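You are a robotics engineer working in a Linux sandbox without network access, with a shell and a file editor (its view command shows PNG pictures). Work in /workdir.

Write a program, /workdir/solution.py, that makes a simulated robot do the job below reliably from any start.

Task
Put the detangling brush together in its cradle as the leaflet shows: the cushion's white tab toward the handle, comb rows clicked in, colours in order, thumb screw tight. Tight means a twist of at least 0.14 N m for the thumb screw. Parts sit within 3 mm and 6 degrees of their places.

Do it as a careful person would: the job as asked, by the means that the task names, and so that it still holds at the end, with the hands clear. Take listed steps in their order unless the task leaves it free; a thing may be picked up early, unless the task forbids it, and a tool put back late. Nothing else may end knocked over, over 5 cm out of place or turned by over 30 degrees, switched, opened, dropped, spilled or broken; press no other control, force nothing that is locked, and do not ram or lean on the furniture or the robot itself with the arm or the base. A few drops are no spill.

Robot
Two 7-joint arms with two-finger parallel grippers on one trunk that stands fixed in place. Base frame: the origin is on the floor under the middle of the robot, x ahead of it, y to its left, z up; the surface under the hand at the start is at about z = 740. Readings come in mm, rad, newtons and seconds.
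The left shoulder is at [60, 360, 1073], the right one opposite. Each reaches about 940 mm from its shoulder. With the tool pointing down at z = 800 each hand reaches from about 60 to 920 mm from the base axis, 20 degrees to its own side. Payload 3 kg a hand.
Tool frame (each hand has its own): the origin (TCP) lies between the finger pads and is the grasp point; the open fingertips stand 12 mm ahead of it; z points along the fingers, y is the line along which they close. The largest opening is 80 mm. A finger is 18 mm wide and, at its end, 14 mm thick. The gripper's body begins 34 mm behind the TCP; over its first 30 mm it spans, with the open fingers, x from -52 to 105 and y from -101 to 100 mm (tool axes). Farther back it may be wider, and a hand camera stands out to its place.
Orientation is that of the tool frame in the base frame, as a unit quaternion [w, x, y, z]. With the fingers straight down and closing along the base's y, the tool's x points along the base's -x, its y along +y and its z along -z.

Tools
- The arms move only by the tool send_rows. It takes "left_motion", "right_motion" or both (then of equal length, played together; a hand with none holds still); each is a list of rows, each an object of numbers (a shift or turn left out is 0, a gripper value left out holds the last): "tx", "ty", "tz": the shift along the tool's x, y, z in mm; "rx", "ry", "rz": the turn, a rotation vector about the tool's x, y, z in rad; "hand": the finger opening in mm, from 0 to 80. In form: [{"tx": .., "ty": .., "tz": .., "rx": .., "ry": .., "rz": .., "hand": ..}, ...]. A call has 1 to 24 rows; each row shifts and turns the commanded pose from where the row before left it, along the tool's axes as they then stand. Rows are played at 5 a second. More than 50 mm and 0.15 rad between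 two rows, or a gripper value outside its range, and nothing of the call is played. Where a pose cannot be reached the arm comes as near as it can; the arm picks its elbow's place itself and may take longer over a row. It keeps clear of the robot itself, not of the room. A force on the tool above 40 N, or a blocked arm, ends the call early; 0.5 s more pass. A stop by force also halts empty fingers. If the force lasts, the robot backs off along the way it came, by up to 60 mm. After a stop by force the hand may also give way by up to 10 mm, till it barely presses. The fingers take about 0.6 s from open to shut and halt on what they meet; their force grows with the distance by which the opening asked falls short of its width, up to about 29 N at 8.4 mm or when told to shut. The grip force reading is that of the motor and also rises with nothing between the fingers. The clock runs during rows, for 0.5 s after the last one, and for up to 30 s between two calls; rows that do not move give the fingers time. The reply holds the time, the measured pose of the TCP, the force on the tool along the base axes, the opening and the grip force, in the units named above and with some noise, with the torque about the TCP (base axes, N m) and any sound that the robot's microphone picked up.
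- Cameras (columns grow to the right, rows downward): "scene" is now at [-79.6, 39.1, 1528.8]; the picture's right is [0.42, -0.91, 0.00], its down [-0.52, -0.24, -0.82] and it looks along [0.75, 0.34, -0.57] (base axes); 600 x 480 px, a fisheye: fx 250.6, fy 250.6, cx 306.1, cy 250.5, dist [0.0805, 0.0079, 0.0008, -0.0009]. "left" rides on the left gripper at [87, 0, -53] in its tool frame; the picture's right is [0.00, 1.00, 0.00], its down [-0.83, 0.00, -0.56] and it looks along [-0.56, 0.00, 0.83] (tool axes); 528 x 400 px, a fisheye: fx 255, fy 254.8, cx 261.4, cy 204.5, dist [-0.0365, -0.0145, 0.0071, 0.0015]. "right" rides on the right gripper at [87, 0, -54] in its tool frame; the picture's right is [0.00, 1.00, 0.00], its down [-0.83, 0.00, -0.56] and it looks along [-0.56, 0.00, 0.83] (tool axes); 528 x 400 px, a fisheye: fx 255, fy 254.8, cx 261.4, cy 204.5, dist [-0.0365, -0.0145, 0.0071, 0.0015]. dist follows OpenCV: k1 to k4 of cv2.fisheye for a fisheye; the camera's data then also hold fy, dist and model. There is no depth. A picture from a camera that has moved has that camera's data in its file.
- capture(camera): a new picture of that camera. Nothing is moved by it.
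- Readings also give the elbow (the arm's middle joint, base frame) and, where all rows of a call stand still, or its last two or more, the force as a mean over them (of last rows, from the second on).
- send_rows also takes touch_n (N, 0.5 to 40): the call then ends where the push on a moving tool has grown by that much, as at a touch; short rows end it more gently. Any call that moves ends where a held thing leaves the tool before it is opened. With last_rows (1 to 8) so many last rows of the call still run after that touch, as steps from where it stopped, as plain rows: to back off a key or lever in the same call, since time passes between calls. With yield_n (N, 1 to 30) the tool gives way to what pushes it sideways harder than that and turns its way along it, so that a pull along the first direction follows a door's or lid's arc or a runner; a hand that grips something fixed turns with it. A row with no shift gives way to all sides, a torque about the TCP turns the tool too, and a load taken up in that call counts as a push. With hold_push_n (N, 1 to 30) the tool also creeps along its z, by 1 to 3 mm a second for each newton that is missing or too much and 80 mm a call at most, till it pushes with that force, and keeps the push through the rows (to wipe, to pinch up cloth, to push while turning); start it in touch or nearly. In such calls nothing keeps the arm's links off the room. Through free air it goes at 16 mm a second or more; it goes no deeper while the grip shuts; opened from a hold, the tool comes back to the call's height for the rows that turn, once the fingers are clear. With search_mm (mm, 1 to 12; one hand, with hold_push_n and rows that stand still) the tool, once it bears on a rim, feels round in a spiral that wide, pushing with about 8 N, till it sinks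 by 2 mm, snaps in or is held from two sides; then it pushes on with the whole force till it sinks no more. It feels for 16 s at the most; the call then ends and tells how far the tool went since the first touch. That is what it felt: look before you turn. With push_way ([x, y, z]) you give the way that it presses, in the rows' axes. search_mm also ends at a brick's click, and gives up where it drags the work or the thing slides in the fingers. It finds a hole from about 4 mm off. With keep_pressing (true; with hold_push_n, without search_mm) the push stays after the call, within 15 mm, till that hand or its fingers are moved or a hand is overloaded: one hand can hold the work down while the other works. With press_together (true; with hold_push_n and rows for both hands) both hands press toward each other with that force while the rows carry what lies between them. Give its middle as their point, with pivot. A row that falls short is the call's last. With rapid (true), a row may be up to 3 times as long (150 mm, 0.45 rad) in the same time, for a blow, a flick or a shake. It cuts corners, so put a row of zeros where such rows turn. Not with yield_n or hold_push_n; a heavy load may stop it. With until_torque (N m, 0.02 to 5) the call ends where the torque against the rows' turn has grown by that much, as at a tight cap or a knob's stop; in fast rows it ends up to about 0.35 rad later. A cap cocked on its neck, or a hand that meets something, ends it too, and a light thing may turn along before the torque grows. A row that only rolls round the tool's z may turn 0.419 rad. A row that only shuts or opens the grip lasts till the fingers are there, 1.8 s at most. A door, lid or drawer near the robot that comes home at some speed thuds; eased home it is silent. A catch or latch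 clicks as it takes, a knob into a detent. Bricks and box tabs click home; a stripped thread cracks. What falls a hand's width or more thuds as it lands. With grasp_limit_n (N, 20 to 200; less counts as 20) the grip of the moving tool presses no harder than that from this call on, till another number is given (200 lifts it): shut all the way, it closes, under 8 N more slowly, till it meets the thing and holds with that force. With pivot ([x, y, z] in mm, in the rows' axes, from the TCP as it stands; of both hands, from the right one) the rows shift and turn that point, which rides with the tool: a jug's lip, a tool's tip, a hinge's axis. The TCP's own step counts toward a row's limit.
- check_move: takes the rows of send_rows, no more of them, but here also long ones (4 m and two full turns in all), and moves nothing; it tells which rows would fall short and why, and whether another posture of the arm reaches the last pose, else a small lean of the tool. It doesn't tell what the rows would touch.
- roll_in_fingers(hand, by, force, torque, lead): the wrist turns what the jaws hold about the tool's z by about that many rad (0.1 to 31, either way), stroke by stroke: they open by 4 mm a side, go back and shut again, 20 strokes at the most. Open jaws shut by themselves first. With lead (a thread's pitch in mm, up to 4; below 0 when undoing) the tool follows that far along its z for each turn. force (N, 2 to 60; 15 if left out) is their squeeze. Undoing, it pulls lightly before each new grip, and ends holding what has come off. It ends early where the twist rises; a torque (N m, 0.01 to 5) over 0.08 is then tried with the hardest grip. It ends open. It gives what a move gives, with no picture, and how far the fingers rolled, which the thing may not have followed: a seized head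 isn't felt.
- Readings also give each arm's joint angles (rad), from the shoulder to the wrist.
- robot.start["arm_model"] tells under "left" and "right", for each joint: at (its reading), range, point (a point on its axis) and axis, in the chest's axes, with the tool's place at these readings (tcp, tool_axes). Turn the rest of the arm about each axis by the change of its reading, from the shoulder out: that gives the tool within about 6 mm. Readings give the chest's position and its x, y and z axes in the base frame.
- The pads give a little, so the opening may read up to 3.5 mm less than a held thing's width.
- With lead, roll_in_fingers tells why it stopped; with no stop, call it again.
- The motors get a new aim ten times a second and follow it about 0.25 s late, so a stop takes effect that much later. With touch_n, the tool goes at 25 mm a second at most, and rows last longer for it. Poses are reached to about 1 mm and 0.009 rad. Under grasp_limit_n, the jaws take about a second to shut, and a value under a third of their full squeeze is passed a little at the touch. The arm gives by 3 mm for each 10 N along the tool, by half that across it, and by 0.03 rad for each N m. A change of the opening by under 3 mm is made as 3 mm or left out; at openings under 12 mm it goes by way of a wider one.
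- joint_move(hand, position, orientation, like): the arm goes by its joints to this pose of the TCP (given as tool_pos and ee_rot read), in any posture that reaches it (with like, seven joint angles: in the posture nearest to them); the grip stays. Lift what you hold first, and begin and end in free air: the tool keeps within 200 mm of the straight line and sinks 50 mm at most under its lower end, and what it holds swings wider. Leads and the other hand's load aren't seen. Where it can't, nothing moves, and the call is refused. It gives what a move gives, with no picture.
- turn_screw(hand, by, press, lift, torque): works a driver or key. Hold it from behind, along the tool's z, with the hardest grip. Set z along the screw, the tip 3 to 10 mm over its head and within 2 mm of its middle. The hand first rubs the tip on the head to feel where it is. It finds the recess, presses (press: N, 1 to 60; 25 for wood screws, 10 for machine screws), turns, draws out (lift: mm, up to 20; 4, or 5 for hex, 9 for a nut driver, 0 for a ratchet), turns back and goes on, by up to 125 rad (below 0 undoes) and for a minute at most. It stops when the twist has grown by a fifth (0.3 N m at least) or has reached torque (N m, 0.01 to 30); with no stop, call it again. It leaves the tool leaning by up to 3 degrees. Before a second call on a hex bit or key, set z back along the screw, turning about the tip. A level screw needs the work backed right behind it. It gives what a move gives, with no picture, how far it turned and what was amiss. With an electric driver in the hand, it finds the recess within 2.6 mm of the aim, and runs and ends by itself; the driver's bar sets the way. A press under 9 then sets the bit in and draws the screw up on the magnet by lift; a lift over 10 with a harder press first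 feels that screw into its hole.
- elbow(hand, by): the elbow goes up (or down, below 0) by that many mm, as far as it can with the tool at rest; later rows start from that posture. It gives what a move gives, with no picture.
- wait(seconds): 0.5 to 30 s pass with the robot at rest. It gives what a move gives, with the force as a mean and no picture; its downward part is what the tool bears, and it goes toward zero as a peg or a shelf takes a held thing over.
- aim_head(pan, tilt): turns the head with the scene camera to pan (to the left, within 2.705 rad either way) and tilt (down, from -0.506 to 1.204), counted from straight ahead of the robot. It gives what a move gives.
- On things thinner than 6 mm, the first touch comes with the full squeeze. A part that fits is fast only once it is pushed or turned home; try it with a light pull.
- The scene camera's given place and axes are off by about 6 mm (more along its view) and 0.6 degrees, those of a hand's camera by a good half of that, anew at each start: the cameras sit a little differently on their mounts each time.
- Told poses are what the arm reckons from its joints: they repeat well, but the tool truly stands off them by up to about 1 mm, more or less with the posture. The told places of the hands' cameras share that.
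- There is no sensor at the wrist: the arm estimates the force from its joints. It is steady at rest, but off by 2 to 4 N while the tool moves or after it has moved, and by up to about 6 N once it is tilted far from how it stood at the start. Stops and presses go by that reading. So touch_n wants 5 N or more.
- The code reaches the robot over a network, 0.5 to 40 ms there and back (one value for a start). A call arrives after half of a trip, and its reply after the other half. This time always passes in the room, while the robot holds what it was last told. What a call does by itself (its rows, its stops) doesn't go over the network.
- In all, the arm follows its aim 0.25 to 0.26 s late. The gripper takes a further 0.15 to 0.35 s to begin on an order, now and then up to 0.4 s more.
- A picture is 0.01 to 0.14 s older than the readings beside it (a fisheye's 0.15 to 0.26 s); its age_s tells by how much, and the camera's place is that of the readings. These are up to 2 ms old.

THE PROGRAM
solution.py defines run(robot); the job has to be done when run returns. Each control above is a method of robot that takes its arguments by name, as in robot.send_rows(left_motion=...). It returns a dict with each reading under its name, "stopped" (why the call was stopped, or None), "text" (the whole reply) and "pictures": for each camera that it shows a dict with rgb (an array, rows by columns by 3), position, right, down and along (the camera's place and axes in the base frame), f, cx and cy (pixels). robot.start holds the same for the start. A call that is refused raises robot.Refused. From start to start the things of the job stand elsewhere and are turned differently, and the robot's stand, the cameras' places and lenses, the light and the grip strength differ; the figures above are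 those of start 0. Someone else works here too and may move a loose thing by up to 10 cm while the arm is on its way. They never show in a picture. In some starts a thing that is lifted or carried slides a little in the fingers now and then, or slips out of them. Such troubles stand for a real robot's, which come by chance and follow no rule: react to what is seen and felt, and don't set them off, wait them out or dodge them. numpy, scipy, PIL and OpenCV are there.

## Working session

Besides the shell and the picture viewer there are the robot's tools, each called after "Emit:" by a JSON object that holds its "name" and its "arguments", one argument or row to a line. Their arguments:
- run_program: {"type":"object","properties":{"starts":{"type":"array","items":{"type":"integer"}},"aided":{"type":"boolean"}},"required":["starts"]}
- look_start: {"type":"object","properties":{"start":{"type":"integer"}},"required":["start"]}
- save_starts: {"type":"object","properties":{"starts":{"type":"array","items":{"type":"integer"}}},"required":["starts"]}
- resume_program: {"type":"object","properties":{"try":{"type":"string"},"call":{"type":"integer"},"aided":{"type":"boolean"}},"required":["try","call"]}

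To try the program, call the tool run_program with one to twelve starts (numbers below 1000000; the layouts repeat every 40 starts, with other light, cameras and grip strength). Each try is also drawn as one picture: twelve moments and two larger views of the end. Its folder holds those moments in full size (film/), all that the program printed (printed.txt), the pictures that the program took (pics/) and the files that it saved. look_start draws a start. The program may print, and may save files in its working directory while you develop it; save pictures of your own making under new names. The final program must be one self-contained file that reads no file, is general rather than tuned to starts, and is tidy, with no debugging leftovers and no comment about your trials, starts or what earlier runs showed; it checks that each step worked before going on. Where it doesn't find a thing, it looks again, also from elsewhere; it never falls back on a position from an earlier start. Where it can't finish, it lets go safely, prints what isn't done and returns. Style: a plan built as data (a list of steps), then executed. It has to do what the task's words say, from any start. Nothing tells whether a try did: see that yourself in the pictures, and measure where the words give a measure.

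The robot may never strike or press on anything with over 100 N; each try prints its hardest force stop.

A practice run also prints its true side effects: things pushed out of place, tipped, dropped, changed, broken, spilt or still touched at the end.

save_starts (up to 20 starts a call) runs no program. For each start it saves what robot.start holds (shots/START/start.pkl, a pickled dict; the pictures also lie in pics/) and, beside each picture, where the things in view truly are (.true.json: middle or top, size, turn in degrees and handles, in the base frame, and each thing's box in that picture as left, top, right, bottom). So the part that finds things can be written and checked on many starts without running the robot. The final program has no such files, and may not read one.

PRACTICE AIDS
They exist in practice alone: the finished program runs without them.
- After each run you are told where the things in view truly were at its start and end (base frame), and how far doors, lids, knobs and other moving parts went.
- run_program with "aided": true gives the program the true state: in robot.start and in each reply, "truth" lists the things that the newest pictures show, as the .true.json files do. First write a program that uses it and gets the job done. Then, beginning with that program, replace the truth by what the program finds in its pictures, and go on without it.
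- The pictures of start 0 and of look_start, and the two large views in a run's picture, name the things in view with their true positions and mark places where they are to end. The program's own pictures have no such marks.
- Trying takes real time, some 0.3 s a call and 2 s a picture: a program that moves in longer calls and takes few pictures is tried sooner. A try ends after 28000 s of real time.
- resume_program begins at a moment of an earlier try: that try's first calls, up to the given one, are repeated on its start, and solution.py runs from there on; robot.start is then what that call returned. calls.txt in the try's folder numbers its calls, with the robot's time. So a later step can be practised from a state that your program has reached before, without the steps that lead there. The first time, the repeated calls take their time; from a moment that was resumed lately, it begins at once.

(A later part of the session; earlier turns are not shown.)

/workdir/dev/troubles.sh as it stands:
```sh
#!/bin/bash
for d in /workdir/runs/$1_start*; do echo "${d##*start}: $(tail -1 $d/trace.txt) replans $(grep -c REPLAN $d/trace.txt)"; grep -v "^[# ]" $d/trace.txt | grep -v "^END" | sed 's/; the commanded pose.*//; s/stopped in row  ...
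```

```bash
cd /workdir; dev/troubles.sh 025 | grep -v "The brush is"; grep -n "blue\|screw" runs/025_start49/trace.txt | cut -c1-210 | head -40
```

```text
48: END calls 621 t 1242 cpu 155 replans 5
49: END calls 544 t 968 cpu 206 replans 0
   1 click the blue comb row in: the fingers did not close on the blue row as expected
   7 click the blue comb row in: there is no room to take the blue row
   1 Not done
50: END calls 620 t 1246 cpu 167 replans 1
51: END calls 620 t 1267 cpu 161 replans 0
   1 put the cushion in, tab toward the handle: the right arm was stopped: the held thing left the tool
52: END calls 633 t 1240 cpu 171 replans 0
   1 click the orange comb row in: the right arm was stopped: the held thing left the tool
   1 set the thumb screw in its hole: the left arm was stopped: the held thing left the tool
53: END calls 674 t 1300 cpu 184 replans 2
   1 click the red comb row in: the left arm was stopped: the held thing left the tool
   1 click the blue comb row in: the right arm was stopped: the force on the tool changed by as much as was asked
   1 click the blue comb row in: the right arm was stopped: the held thing left the tool
   1 lay the frame on: the right arm was stopped: the held thing left the tool
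   1 lay the frame on: the frame has slid in the fingers
54: END calls 598 t 1190 cpu 149 replans 1
55: END calls 593 t 1172 cpu 131 replans 1
56: END calls 590 t 1202 cpu 158 replans 1
57: END calls 646 t 1299 cpu 154 replans 1
   1 click the yellow comb row in: the yellow row has slid in the fingers
   1 set the thumb screw in its hole: the right arm was stopped: the held thing left the tool
58: END calls 619 t 1224 cpu 152 replans 2
59: END calls 592 t 1214 cpu 138 replans 0
11:     blue row [658.  -20.  744.4] r0/0 ov 0.70 sup 0.47 nv3 err [1.  0.  0.4] ttilt 90
13:     thumb screw [787.1 -13.1 750.7] r0/0 ov 0.60 sup 0.39 nv3 err [ 7.1  1.9 -0.3] ttilt 90
74:   #385 inspect -> blue row [658.4 -20.7 744.4] r0/0 ov 0.88 sup 0.80 nv3 err [ 1.4 -0.7  0.4] ttilt 90
75:#385 t651 approach shift right w36.5 m1.5 lean 20 blue row [658.4 -20.7 744.4] r0/0 ov 0.88 sup 0.80 nv3 err [ 1.4 -0.7  0.4] ttilt 90
76:click the blue comb row in: the fingers did not close on the blue row as expected
78:   #411 inspect -> blue row [658.6 -35.  744.4] r0/0 ov 0.90 sup 0.73 nv2 err [ 1.6 -1.   0.4] ttilt 90
82:   #446 inspect -> thumb screw [781.3 -15.3 750.7] r0/0 ov 0.59 sup 0.49 nv3 err [ 1.3 -0.3 -0.3] ttilt 90
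83:#446 t772 approach shift right w21.2 m5.0 lean 30 thumb screw [781.3 -15.3 750.7] r0/0 ov 0.59 sup 0.49 nv3 err [ 1.3 -0.3 -0.3] ttilt 90
85:click the blue comb row in: there is no room to take the blue row
87:   #473 inspect -> blue row [658.5 -35.  744.4] r0/0 ov 0.91 sup 0.77 nv2 err [ 1.5 -1.   0.4] ttilt 90
88:click the blue comb row in: there is no room to take the blue row
90:   #487 inspect -> blue row [658.4 -35.3 745.1] r0/1 ov 0.91 sup 0.75 nv2 err [ 1.4 -1.3  1.1] ttilt 90
91:click the blue comb row in: there is no room to take the blue row
93:   #501 inspect -> blue row [658.6 -35.  744.4] r0/0 ov 0.90 sup 0.77 nv2 err [ 1.6 -1.   0.4] ttilt 90
94:click the blue comb row in: there is no room to take the blue row
96:   #514 inspect -> blue row [658.5 -34.9 744.4] r0/0 ov 0.90 sup 0.71 nv2 err [ 1.5 -0.9  0.4] ttilt 90
97:click the blue comb row in: there is no room to take the blue row
99:   #527 inspect -> blue row [658.5 -35.  744.4] r0/0 ov 0.90 sup 0.69 nv2 err [ 1.5 -1.   0.4] ttilt 90
100:click the blue comb row in: there is no room to take the blue row
102:   #540 inspect -> blue row [658.7 -35.  744.4] r0/0 ov 0.90 sup 0.70 nv2 err [ 1.7 -1.   0.4] ttilt 90
103:click the blue comb row in: there is no room to take the blue row
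105:Not done: click the blue comb row in; lay the frame on; set the thumb screw in its hole; tighten the thumb screw; look the brush over; take the hands away
```

```bash
cd /workdir && ls runs | tail -30 && wc -l dev/src/*
```

```text
022_start37
022_start38
022_start39
022_start40
022_start44
023_start41
023_start42
023_start43
023_start45
023_start46
023_start47
023_start73
023_start75
023_start76
023_start77
023_start78
023_start79
024_start45
025_start48
025_start49
025_start50
025_start51
025_start52
025_start53
025_start54
025_start55
025_start56
025_start57
025_start58
025_start59
   85 dev/src/a_head.py
  201 dev/src/b_shapes.py
  119 dev/src/c_parts.py
  327 dev/src/d_vision.py
  130 dev/src/e_arm.py
  275 dev/src/f_bench.py
  209 dev/src/g_plan.py
  416 dev/src/h_job.py
 1762 total
```

```bash
cd /workdir && cat dev/src/g_plan*
```

```text
# ---------------------------------------------------------------- choosing the next move

LOW_CLUTTER, TALL_CLUTTER = 42.0, 150.0     # heights taken for things outside the kit; large ones may be tall
MARGINS = 5.0, 3.5, 2.5, 1.5                # room on each side of a finger, the most wished for first
PITCHES = 0, 10, -10, 20, -20, 30, -30
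TIP_FROM, TIP_TO = 51, -35                  # the pitches between which the hand can tip a part on the table
STEEP_YAWS = 90, 75, 105, 60, 120           # the right hand's yaws at such a pitch
TOPPLES = turn('y', -108), turn('x', 40), turn('x', -40)      # the hand's swings that right an overturned cushion
STAGE, SIDING = (-170, -130), (-150, 160)   # from the brush: where parts are turned, and where they are put aside

# A move takes a part by `grasp` (the tool's pose in the part's frame) from the pose `origin` to the pose `goal`.
Move = namedtuple('Move', 'purpose part arm grasp width margin origin goal')


class Relief:
    """A height map of the table with these things on it, in cells of a millimetre."""
    SIZE = np.array([800, 1500])

    def __init__(self, bench, things, large=LOW_CLUTTER):
        self.origin = bench.back.middle[:2] - self.SIZE / 2
        heights = np.zeros(self.SIZE, np.float32)
        np.maximum.at(heights, self.cells(bench.clutter), np.where(bench.large, large, LOW_CLUTTER))
        heights = cv2.dilate(heights, np.ones((7, 7), np.uint8))
        behind = 6 - bench.before_leaflet(np.moveaxis(np.indices(self.SIZE), 0, -1) + self.origin)
        heights = np.maximum(heights, behind / np.tan(np.radians(LEAFLET_LEAN))).astype(np.float32) + bench.table
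        for thing in things:
            points = thing.skin()
            np.maximum.at(heights, self.cells(points), points[:, 2] + 1)
        self.maps = {0: heights}

    def cells(self, points):
        return tuple(np.clip(np.round(points[..., :2] - self.origin), 0, self.SIZE - 1).astype(int).T)

    def clearance(self, points, margin):
        """The least height of these points over whatever lies within `margin` of them."""
        if margin not in self.maps:
            span = np.arange(-int(margin), int(margin) + 1)
            self.maps[margin] = cv2.dilate(self.maps[0], (np.hypot(span, span[:, None]) <= margin).astype(np.uint8))
        return float((points[:, 2] - self.maps[margin][self.cells(points)]).min())

    def room(self, tool, opening, margin):
        """How far the hand could sink from this pose."""
        return min(self.clearance(apply(tool, finger_points(opening)), margin),
                   self.clearance(apply(tool, GRIPPER_POINTS), max(margin, 8)))


def grasp_pose(where, hold, flip, pitch):
    """The tool's pose for a hold from above on a part at `where`; None if the hold's line is too steep."""
    across = flip * where[:3, :3] @ hold.axis
    if abs(across[2]) > 0.72:
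        return None
    ahead = unit(np.cross(UP, across))
    down = np.cross(ahead, across)
    rotation = np.column_stack([ahead, across, down]) @ turn('y', pitch)
    touch = rotation @ (-9 * np.clip(pitch / 40, -1, 1), 0, 12)
    lowest = max(rotation @ (side * 9, 0, 12) @ down for side in (-1, 1))
    return pose(apply(where, hold.point) + ahead * hold.lead - touch + down * (touch @ down - lowest + hold.depth), rotation)


class Planner:
    """Finds the move that brings one part nearer to its place, with the other things lying as they do now."""

    def __init__(self, bench, arms, part, *without):
        self.bench, self.arms, self.part, self.kind = bench, arms, part, part.kind
        self.others = bench.things(part, *without)
        self.relief = Relief(bench, self.others)

    @cached_property
    def loose_relief(self):
        return Relief(self.bench, [thing for thing in self.others if thing in self.bench.loose()])

    def grasps(self, where, holds, pitches):
        """The ways to take the part at `where` that have reach and room, the best first, as moves with no goal."""
        options = []
        for hold, flip, pitch in product(holds, (1, -1), pitches):
            tool = grasp_pose(where, hold, flip, pitch)
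            steep = pitch > max(PITCHES)
            if tool is None or steep and abs(wrap(yaw_and_lean(tool[:3, :3])[0] - STEEP_YAWS[0])) > 40:
                continue
            grasp = inverse(where) @ tool
            cost = (hold.cost + 0.25 * abs(pitch) + 0.6 * hold.width * abs(tool[2, 1])
                    + 15 * sum(near(grasp, other, 6, 15) for other in self.part.failed))
            for number, arm in enumerate(self.arms[:1] if steep else self.arms):
                if arm.reaches(tool):
                    handy = cost + 4 * number + abs(arm.twist(tool) + 45 * arm.side) / 90
                    options += [(3 * margin - handy, Move(None, self.part, arm, grasp, hold.width, margin, where, None))
                                for margin in (MARGINS[:1] if steep else MARGINS)]
        return (move for _, move in ranked(options) if self.has_room(where, move, move.margin))

    def has_room(self, where, move, margin):
        return self.relief.room(where @ move.grasp, move.width + 2 * move.margin, margin) > 0.5

    def fitting(self, where):
        """Straight into its seat, with the camera over the brush's handle if the part allows."""
        rest = nearest_rest(self.kind, where)
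        if rest.number != self.kind.ready or rest.degrees > 12:
            return None
        homes = [self.bench.home(self.part) @ pose(rotation=twin) for twin in twins(self.kind.symmetry)]
        for move in self.grasps(where, [self.kind.hold], [self.kind.pitch]):
            goal = max(homes, key=lambda home: (home @ move.grasp)[:3, 0] @ self.bench.back.pose[:3, 0])
            tool = goal @ move.grasp
            if tool[2, 2] < -0.7 and move.arm.reaches(tool) and self.loose_relief.room(tool, move.width + 8, 3.5) > 0.5:
                return move._replace(purpose='fit', goal=goal)

    def swung(self, move, swing):
        """The part's pose on the table at its old place, after a turn of the hand about the tool's axes."""
        place = [*apply(move.origin, self.kind.shape.box.mean(0))[:2], self.bench.table]
        return resting(self.kind.shape, (move.origin @ move.grasp)[:3, :3] @ swing @ move.grasp[:3, :3].T, place)

    def tipping(self, where):
        """A quarter turn about the line of the fingers, toward the way of lying from which it is fitted."""
        now = nearest_rest(self.kind, where)
        if now.number == self.kind.ready or now.degrees > 12:
            return None
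        for move in self.grasps(where, [hold for hold in self.kind.holds if hold.cost < 15], [TIP_FROM]):
            goal = self.swung(move, turn('y', TIP_TO - TIP_FROM))
            then, tool = nearest_rest(self.kind, goal), goal @ move.grasp
            if then.degrees < 8 and then.number in {self.kind.ready, 0} - {now.number} and move.arm.reaches(tool):
                room = self.relief.room(tool, move.width + 16, move.margin)
                if room > 0.5:
                    return move._replace(purpose='tip', goal=goal)
                if room > -7 and then.number != self.kind.ready:
                    return move._replace(purpose='shift', goal=shifted(goal, UP * (1 - room)))

    def toppling(self, where):
        """For an overturned cushion with room round it: onto an edge from which it falls the right way up."""
        shape = self.kind.shape
        if shape is not CUSHION or where[2, 2] > 0.4 or self.relief.clearance(apply(where, shape.skin[0]), 45) < -3:
            return None
        for move in self.grasps(where, self.kind.holds, (TIP_FROM, 0)):
            for goal in (self.swung(move, swing) for swing in TOPPLES):
                tool = goal @ move.grasp
                if goal[2, 2] > 0.28 and move.arm.reaches(tool) and self.relief.room(tool, move.width + 10, move.margin) > 0.5:
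                    return move._replace(purpose='shift', goal=goal)

    def onward(self, where):
        return self.fitting(where) or self.tipping(where) or self.toppling(where)

    def free_poses(self, where, offset, level=True):
        """Poses on free wood near an offset from the brush, those with most room first.

        The part lies in the way that is nearest to `where` or, if it is not to be level, is tilted as it is there.
        """
        wished = self.bench.back.pose[:3, 3] + [*offset, 0]
        places = (wished + lattice(np.arange(-60, 101, 20), np.arange(-160, 161, 20), 0)).reshape(-1, 3)
        free = cv2.distanceTransform((self.relief.maps[0] < self.bench.table + 1).astype(np.uint8), cv2.DIST_L2, 3)
        merits = np.minimum(free[self.relief.cells(places)], 125) - 0.15 * np.linalg.norm(places - wished, axis=1)
        entries = [(merit, place) for merit, place in zip(merits, places) if self.bench.on_wood(place) > 50]
        if level:
            rest = nearest_rest(self.kind, where)
            rotation = self.kind.rests[rest.number] @ rest.pose[:3, :3].T @ where[:3, :3]
            yaws = STEEP_YAWS if self.kind.symmetry < 360 else (-90, -45, -135, 0, 180)
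        else:
            rotation, yaws = where[:3, :3], (0, 45, -45)
        poses = [resting(self.kind.shape, turn('z', yaw) @ rotation, place)
                 for _, place in distinct(entries, lambda a, b: np.linalg.norm(a[1] - b[1]) > 30, 8) for yaw in yaws]
        return [goal for goal in poses if self.relief.clearance(apply(goal, self.kind.shape.skin[0]), 8) > -1]

    def placing(self, moves, goals):
        """The first of these moves that can end at one of these poses, or a few mm over it."""
        for move, goal in ((move, goal) for move in moves for goal in goals):
            if move.arm.reaches(goal @ move.grasp):
                room = self.relief.room(goal @ move.grasp, move.width + 10, MARGINS[0])
                if room > -5:
                    return move._replace(purpose='shift', goal=shifted(goal, UP * max(0.0, 1 - room)))

    def shifting(self, offset):
        """To a free place, if possible one from which it can go on."""
        where = self.part.pose
        moves = list(islice(self.grasps(where, self.kind.holds, PITCHES), 40))
        goals = self.free_poses(where, offset) if moves else []
        return (self.placing(moves, [goal for goal in goals if offset == STAGE and self.onward(goal)])
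                or self.placing(moves, goals) or self.placing(moves, self.free_poses(where, offset, level=False)))

    def dragging(self):
        """Over the table under the shut fingertips, to a place where there is room to take it."""
        where, skin = self.part.pose, self.part.skin()
        top = skin[skin[:, 2] > skin[:, 2].max() - 1.5]
        spot = apply(inverse(where), top[np.linalg.norm(top - top.mean(0), axis=1).argmin()])
        presses = [Hold(spot, turn('z', yaw) @ LEFT @ where[:3, :3], 0, 0, 0) for yaw in range(0, 180, 15)]
        presses = list(islice(self.grasps(where, presses, PITCHES), 20))
        for length, way in product((30, 55, 80, 110), range(0, 360, 15)):
            path = [shifted(where, turn('z', way) @ AHEAD * by) for by in range(length, 0, -5)]
            if (all(self.relief.clearance(apply(step, self.kind.shape.skin[0]), 1.5) > -1.5 for step in path)
                    and self.bench.on_wood(path[0][:3, 3]) > 25
                    and any(move.margin == MARGINS[0] and self.has_room(path[0], move, 10)
                            for move in self.grasps(path[0], self.kind.holds, PITCHES[:3]))):
                for move in presses:
                    if all(move.arm.reaches(step @ move.grasp) and self.has_room(step, move, move.margin) for step in path):
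                        return move._replace(purpose='drag', goal=path[0])

    def best(self):
        return self.onward(self.part.pose) or self.shifting(STAGE)


def next_move(bench, arms, part):
    """A move for the part, or one that first takes away what lies on it, on its seat or in the way."""
    def put_aside(parts):
        return next(filter(None, (Planner(bench, arms, other).shifting(SIDING) for other in parts)), None)

    distances = {other: part.distance(other.skin(5)).min() for other in bench.loose()
                 if other is not part and other.pose is not None}
    others, planner = sorted(distances, key=distances.get), Planner(bench, arms, part)
    return (put_aside(other for other in others if distances[other] < 1 and other.rest.degrees > 5 or bench.on_brush(other))
            or planner.best()
            or put_aside(other for other in others if distances[other] < 60 and Planner(bench, arms, part, other).best())
            or planner.dragging()
            or put_aside(other for other in others if distances[other] < 120))
```

```bash
cd /workdir && cat dev/src/h_job*
```

```text
# ---------------------------------------------------------------- the work

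TOUCH = 6.0                 # N: the push at which a careful descent ends
HOVER = 30.0                # height over a grasp from which the last look is taken
TRAVEL_GAP = 15.0           # height kept over all things on the way
STROKE = 80.0               # degrees that the screw is turned in one stroke
RUN_IN, TIGHT = 0.18, 0.22  # N m: the twists at which the screw is taken as seated, and then as tight


def raised(tool, level):
    return shifted(tool, UP * max(0.0, level - tool[2, 3]))


class Job:
    """The two arms at the bench; one works at a time and the other waits aside."""

    def __init__(self, robot):
        self.robot, self.bench = robot, Bench()
        readings = dict(robot.start)
        self.arms = [Arm(robot, name, readings) for name in ('right', 'left')]
        self.held = None        # the move whose part is in the hand; its grasp is kept up to date

    # ---- getting about

    def park(self, arm):
        aside = upright([350, 450 * arm.side, self.bench.table + 310], 0)
        if not near(arm.tool, aside, 20, 10):
            arm.go(raised(arm.aim, self.bench.table + 160))
            arm.go(aside)
            arm.unwind(aside)

    def use(self, arm):
        self.arm = arm
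        for other in self.arms:
            if other is not arm:
                self.park(other)

    def travel(self, goal, opening=None):
        """Rise, cross over all that is on the table, and come down to a pose."""
        arm = self.arm
        points = [GRIPPER_POINTS, finger_points(arm.opening), finger_points(opening or arm.opening)]
        if self.held:
            points.append(apply(inverse(self.held.grasp), self.held.part.shape.skin[0]))
        points, relief = np.vstack(points), Relief(self.bench, self.bench.things(), TALL_CLUTTER)
        level = TRAVEL_GAP + max(tool[2, 3] - relief.clearance(apply(tool, points), 10)
                                 for tool in arm.path(arm.aim, goal, 10))
        if level > arm.aim[2, 3]:
            arm.go(raised(arm.aim, level), step=15)
        arm.go(raised(goal, level), opening=opening)
        if level > goal[2, 3]:
            arm.go(goal, step=5, touch_n=TOUCH + 2)
        if not near(arm.tool, goal, 2, 1.5):
            arm.go(goal, step=2, rest=2, touch_n=TOUCH + 2)
        if not near(arm.tool, goal, 4, 3):
            raise Stopped('the hand fell short of its pose')

    def descend(self, goal, slow=6.0):
        """Go down to a pose, the last mm slowly; returns the height left if a touch ends the way."""
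        if self.arm.aim[2, 3] > goal[2, 3] + slow + 2:
            self.arm.go(shifted(goal, UP * slow), step=3, touch_n=TOUCH)
        return self.arm.tool[2, 3] - goal[2, 3] if self.arm.move(goal, step=1, touch_n=TOUCH)['stopped'] else 0.0

    # ---- looking

    def look(self):
        self.arm.send(REST * 2)
        return self.arm.look()

    def viewpoint(self, place, distance, twist):
        """A tool pose that far from a place and pointing at it, leaning as little as the reach allows."""
        way = heading(place - self.arm.shoulder)
        for lean in range(0, 50, 10):
            rotation = turn('z', way) @ turn('y', -lean) @ turn('z', -twist * self.arm.side) @ DOWN
            tool = pose(place - distance * rotation[:, 2], rotation)
            if self.arm.reaches(tool):
                break
        return self.within_reach(tool)

    def within_reach(self, tool):
        inward = unit((self.arm.shoulder - tool[:3, 3]) * (1, 1, 0))
        return next(pulled for pulled in (shifted(tool, inward * by) for by in range(0, 600, 5))
                    if self.arm.reaches(pulled, 10))

    def look_near(self, place, distance, twist):
        """A view of a place by the nearer arm, from high enough to clear all things."""
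        self.use(min(self.arms, key=lambda arm: np.linalg.norm((place - arm.shoulder)[:2]) + 30 * arm.side))
        tool = self.viewpoint(place, distance, twist)
        room = Relief(self.bench, self.bench.things(), TALL_CLUTTER).room(tool, 80, 10)
        self.travel(shifted(tool, UP * max(0.0, TRAVEL_GAP - room)), 80)
        return self.look()

    def overview(self, centre, height=275.0):
        """Views of the table's near and far part on this arm's side."""
        views = []
        for ahead in (-90, 70):
            place = [centre[0] + ahead, centre[1] + 20 + 130 * self.arm.side, self.bench.table + height]
            self.arm.go(raised(self.arm.aim, place[2]))
            self.arm.go(self.within_reach(upright(place, 0, 12)), opening=80)
            views.append(self.look())
        return views

    def circle_brush(self):
        """Close views of the brush from all round, which tell how the camera sits on its mount."""
        place = self.bench.back.pose[:3, 3] + UP * 75
        views = []
        for twist, tilt in ((-85, 0), (0, 0), (60, 22), (60, -18), (100, 0), (165, 0)):
            self.arm.go(self.within_reach(upright(place, heading(place - self.arm.shoulder) - twist * self.arm.side, tilt)))
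            views.append(self.look())
        return views

    def calibrate(self, views):
        """Fit the brush's pose and a camera's mount to its views; returns how well they then agree."""
        back = Thing(BACK, self.bench.back.pose, [8, 8, 0.01, 0.003, 0.003, 0.05])
        fit(back, views, reaches=(16, 12, 8, 5, 3, 2, 1.5, 1.5), mount_slack=[4, 4, 4, 0.008, 0.008, 0.008])
        self.bench.back.pose = back.pose
        return np.mean([back.support(view) for view in views])

    def feel_height(self):
        """Touch the floor of the pocket with the shut fingers, which gives the table's height."""
        bench, arm = self.bench, self.arm
        floor = upright(apply(bench.back.pose, UP * (POCKET_FLOOR + 12)), heading(bench.back.pose[:3, 0]) + 180)
        arm.go(shifted(floor, UP * 30), opening=0, rest=3)
        height = self.descend(shifted(floor, UP * -12), 22) - 12
        arm.go(shifted(floor, UP * 50))
        if abs(height) > 10:
            raise Stopped('the pocket was not felt where it was seen')
        bench.table = bench.back.pose[2, 3] + height
        bench.back.pose = shifted(bench.back.pose, UP * height)

    def survey(self):
        """Find the brush, calibrate both cameras on it, and find all else."""
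        bench, right, left = self.bench, *self.arms
        ahead = np.array([600.0, 0.0, bench.table])
        if not bench.find(bench.back, [arm.look() for arm in self.arms], ahead, (350, 500)):
            views = [view for arm in self.arms for view in (self.use(arm) or self.overview(ahead))]
            if not bench.find(bench.back, views, ahead, (350, 500)):
                raise Stopped('the brush was not seen')
        wide, close = [], {}
        for arm in (left, right):
            self.use(arm)
            wide += self.overview(bench.back.middle)
            close[arm] = self.circle_brush()
        if self.calibrate(close[right]) > 0.25:
            self.feel_height()
        if min(self.calibrate(close[arm]) for arm in (left, right)) < 0.4:
            raise Stopped('the close views of the brush do not agree')
        bench.take_stock(wide)

    def seek(self, part):
        """Look for a part round the place where it last was, then all over the table; True if it is found."""
        bench = self.bench
        views = []
        for twist in (0, 75, -60) if part.place is not None else ():
            views.append(self.look_near(part.place, 130, twist))
            bench.observe(views[-1])
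            if bench.find(part, views, part.place, (170, 170)):
                return True
        for height, arm in product((275.0, 200.0), self.arms):
            self.use(arm)
            if bench.find(part, self.overview(bench.back.middle, height)):
                return True
        return False

    def inspect(self, part):
        """Look at a part from close by, from two sides."""
        for twist in (0, 75):
            if part.pose is not None:
                self.bench.observe(self.look_near(part.middle, 70, twist), part)
        if part.pose is not None:
            self.bench.confirm(part)

    # ---- handling

    def approach(self, move):
        """Hover over a part and look again; returns its pose, or None if it no longer lies as planned."""
        part, planned = move.part, move.origin @ move.grasp
        self.use(move.arm)
        self.travel(shifted(planned, UP * HOVER), 0 if move.purpose == 'drag' else move.width + 2 * move.margin)
        self.bench.observe(self.look(), part)
        if part.pose is None:
            return None
        where = nearest_twin(part.kind, part.pose, move.origin)
        if not (near(where @ move.grasp, planned, 3, 6)
                and Planner(self.bench, self.arms, part).has_room(where, move, move.margin - 1)):
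            return None
        part.sure, part.views = False, []
        self.arm.go(shifted(where @ move.grasp, UP * (HOVER - 4)))
        return where

    def pick(self, move, where):
        """Close the fingers on a part that lies at this pose."""
        part = move.part
        part.failed.append(move.grasp)
        if self.descend(where @ move.grasp) > 1.5:
            raise Stopped(f'the fingers met something at the {part.name}')
        self.arm.grip(0)
        if not max(move.width - 5, 1.5) < self.arm.opening < move.width + 2.5:
            self.arm.grip(move.width + 2 * move.margin)
            raise Stopped(f'the fingers did not close on the {part.name} as expected')
        part.failed.pop()
        self.held = move._replace(grasp=inverse(where) @ self.arm.tool)
        part.forget()

    def drag(self, move, where):
        """Press lightly on a part that lies at this pose and draw it over the table."""
        arm, shift = self.arm, move.goal[:3, 3] - move.origin[:3, 3]
        if not 1 < self.descend(shifted(where @ move.grasp, UP * -4), 10) < 8:
            raise Stopped(f'the {move.part.name} was not felt where it was seen')
        arm.go(shifted(arm.aim, shift), step=4, hold_push_n=8, push_way=arm.downward)
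        move.part.pose = shifted(where, shift)
        arm.go(shifted(arm.aim, UP * HOVER), step=10)

    def carry_out(self, move):
        where = self.approach(move)
        if where is None:
            return
        if move.purpose == 'drag':
            self.drag(move, where)
        elif move.purpose == 'fit':
            self.pick(move, where)
            self.insert()
        else:
            self.pick(move, where)
            self.put_down(move.goal)

    def let_go(self, where, rise=HOVER):
        """Open the hand on a part that stands at this pose, and rise from it."""
        move, self.held = self.held, None
        move.part.pose = where
        self.arm.grip(move.width + 8)
        self.arm.go(shifted(self.arm.aim, UP * rise), step=10)

    def put_down(self, goal):
        """Lay the held part on the table; one that is to stand is lowered till it touches."""
        part, tool = self.held.part, goal @ self.held.grasp
        self.travel(shifted(tool, UP * 14))
        self.descend(shifted(tool, UP * (-1.0 if self.held.purpose == 'tip' else 0.6)), 12)
        self.let_go(laid_flat(part.kind, goal, self.bench.table))
        part.sure = nearest_rest(part.kind, goal).degrees < 12

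    def sight_seat(self):
        """Fit the held part and its seat to one picture; returns the part's pose at home."""
        bench, part, view = self.bench, self.held.part, self.look()
        taken, others = view.tool @ inverse(self.held.grasp), bench.things()
        fits = [fit(Thing(part.kind.gripped or part.shape, shifted(taken, UP * -slide), IN_FINGERS, view.tool[:3, :3]),
                    [view], others, (8, 5, 3, 2, 1.5)) for slide in (0, 3.5, 7)]
        support, held = ranked((thing.support(view, others) - 0.03 * gap(thing.pose, taken)[0], thing) for thing in fits)[0]
        if support < 0.25:
            raise Stopped(f'the {part.name} is not seen in the fingers')
        self.held = self.held._replace(grasp=inverse(held.pose) @ view.tool)
        if gap(held.pose, taken)[0] > 3.3:
            raise Stopped(f'the {part.name} has slid in the fingers')
        bench.refit_brush(view, held)
        return nearest_twin(part.kind, bench.home(part), self.held.goal)

    def push_home(self, tool):
        """Lower the held part into its seat and press it, feeling round for the seat if it bears on the rim."""
        arm, part, clicks = self.arm, self.held.part, self.arm.clicks
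        on_rim = self.descend(shifted(tool, UP * -2), 20) - 2 > part.kind.entry / 2
        plain, firm = ({'hold_push_n': force} for force in (part.kind.push, min(2 * part.kind.push, 30)))
        for push in [plain] * (not on_rim) + [{**plain, 'search_mm': 3}, firm]:
            arm.send(REST * 6, push_way=arm.downward, **push)
            if arm.clicks > clicks if part.kind.clicks else arm.tool[2, 3] < tool[2, 3] + 2:
                return
        raise Stopped(f'the {part.name} did not ' + ('click in' if part.kind.clicks else 'go home'))

    def insert(self):
        """Bring the held part over its seat, aim it by two looks, push it home and see that it sits."""
        arm, part = self.arm, self.held.part
        self.travel(shifted(self.held.goal @ self.held.grasp, UP * 42))
        tool = self.sight_seat() @ self.held.grasp
        arm.go(shifted(tool, UP * 42))
        arm.go(shifted(tool, UP * (part.kind.entry + 6)), step=3, touch_n=TOUCH)
        home = self.sight_seat()
        tool = home @ self.held.grasp
        arm.go(shifted(tool, UP * (part.kind.entry + 4)))
        self.push_home(tool)
        self.let_go(home, 40)
        for view in (self.look, lambda: self.look_near(part.middle, 70, 75)):
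            if self.bench.sits(part, view()):
                part.fitted = True
                return
        part.fitted = part.kind.clicks      # what has clicked in would pull its seat out with it
        raise Stopped(f'the {part.name} is not seen in its place')

    def fit_part(self, name):
        """Move a part, and whatever is in its way, till it sits in its place."""
        part = self.bench.parts[name]
        for _ in range(14):
            if part.fitted:
                return
            for other in self.bench.loose():
                if other.pose is None and (other is part or not other.missing):
                    other.missing = not self.seek(other)
            if part.missing:
                raise Stopped(f'the {name} was not seen')
            if not part.sure:
                self.inspect(part)
                continue
            if self.bench.caught(part):
                part.pose, part.fitted = self.bench.home(part), True
                return
            move = next_move(self.bench, self.arms, part)
            if move is None:
                part.sure = False
                raise Stopped(f'there is no room to take the {name}')
            if not move.part.sure:
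                self.inspect(move.part)
            else:
                self.carry_out(move)
        if not part.fitted:
            raise Stopped(f'the {name} did not get to its place')

    def screw_gap(self, screw):
        """How far a picture shows the screw's knob over the frame."""
        view = self.look()
        screw.slack = np.array([1, 1, 4, 1e-3, 1e-3, 1e-3])
        if fit(screw, [view], self.bench.things(screw), (8, 5, 3, 2, 1.5)).support(view, self.bench.things(screw)) < 0.3:
            raise Stopped(f'the {screw.name} is not seen in its hole')
        return screw.pose[2, 3] - self.bench.home(screw)[2, 3] + THREAD_LENGTH

    def tighten(self, name):
        """Turn the screw in by short strokes, which keep the fingers clear of the comb rows."""
        screw, yaw = self.bench.parts[name], heading(self.bench.back.pose[:3, 0]) + 180 + STROKE / 2
        seated = upright(self.bench.home(screw)[:3, 3] + UP * (16 - THREAD_LENGTH), yaw)
        self.use(next(arm for arm in self.arms if arm.reaches(seated)))
        self.travel(shifted(seated, UP * 30), 33)
        left = min(self.screw_gap(screw), THREAD_LENGTH)
        self.arm.go(shifted(seated, UP * left), step=2, touch_n=TOUCH)
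        twists = [RUN_IN, TIGHT]
        while twists and left > -THREAD_LENGTH:
            self.arm.go(shifted(seated, UP * max(left, 0.0)), opening=33)
            reply = self.arm.call('roll_in_fingers', hand=self.arm.name, by=float(np.radians(STROKE)), force=15,
                                  torque=twists[0], lead=THREAD_PITCH)
            if 'twist at the wrist rose' in reply['text']:
                twists.pop(0)
            left -= THREAD_PITCH * STROKE / 360
        screw.pose[2, 3] = self.bench.home(screw)[2, 3] - THREAD_LENGTH + max(left, 0.0)
        self.arm.go(shifted(self.arm.aim, UP * 20), step=10)
        self.arm.go(shifted(seated, UP * 30))
        if self.screw_gap(screw) > 2.5 or twists:
            raise Stopped(f'the {name} is not down and tight')

    def check(self):
        """See from up to three sides that the comb rows and the frame are still in their places."""
        unseen = [part for part in self.bench.parts.values() if part.kind.seat == 'cushion']
        for twist in (0, 75, -60):
            view = self.look_near(self.bench.back.pose[:3, 3], 120, twist)
            unseen = [part for part in unseen if not self.bench.sits(part, view)]
            if not unseen:
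                return
        raise Stopped('not seen in place: ' + ', '.join(part.name for part in unseen))

    def withdraw(self):
        for arm in self.arms:
            self.park(arm)

    # ---- troubles

    def lay_back(self):
        """Rise clear and lay what the hand still holds on a free place, as it lay when it was taken."""
        self.arm.move(shifted(self.arm.aim, UP * 25), step=10)
        move = self.held
        if move and self.arm.opening > max(move.width - 6, 1.5):
            planner = Planner(self.bench, self.arms, move.part)
            goals = [goal for level in (True, False) for goal in planner.free_poses(move.origin, STAGE, level)]
            self.put_down((planner.placing([move], goals) or move._replace(goal=move.origin)).goal)

    def give_up_part(self):
        """Open a hand that has lost its part or can't lay it down; the part will be sought from there."""
        if self.held:
            self.held.part.place, self.held = np.append(self.arm.tool[:2, 3], self.bench.table), None
            self.arm.grip(min(self.arm.opening + 8, 80))

    def attempt(self, words, action, *arguments):
        """Carry out a step and tell whether it worked; if not, say why."""
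        try:
            action(self, *arguments)
        except Exception as trouble:
            print(f'{words}: {trouble}')
            return False
        return True


PLAN = [
    ('find the parts', Job.survey),
    ('put the cushion in, tab toward the handle', Job.fit_part, 'cushion'),
    *[(f'click the {colour} comb row in', Job.fit_part, f'{colour} row') for colour in ROW_COLOURS],
    ('lay the frame on', Job.fit_part, 'frame'),
    ('set the thumb screw in its hole', Job.fit_part, 'thumb screw'),
    ('tighten the thumb screw', Job.tighten, 'thumb screw'),
    ('look the brush over', Job.check),
    ('take the hands away', Job.withdraw),
]
RECOVERY = [
    ('lay the held part down', Job.lay_back),
    ('let go', Job.give_up_part),
    ('take the hands away', Job.withdraw),
]
ATTEMPTS = 8


def run(robot):
    job = Job(robot)
    for number, step in enumerate(PLAN):
        for _ in range(ATTEMPTS):
            if job.attempt(*step):
                break
            for remedy in RECOVERY:
                job.attempt(*remedy)
        else:
            print('Not done: ' + '; '.join(words for words, *_ in PLAN[number:]))
            return
    print('The brush is together and its screw is tight.')
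```

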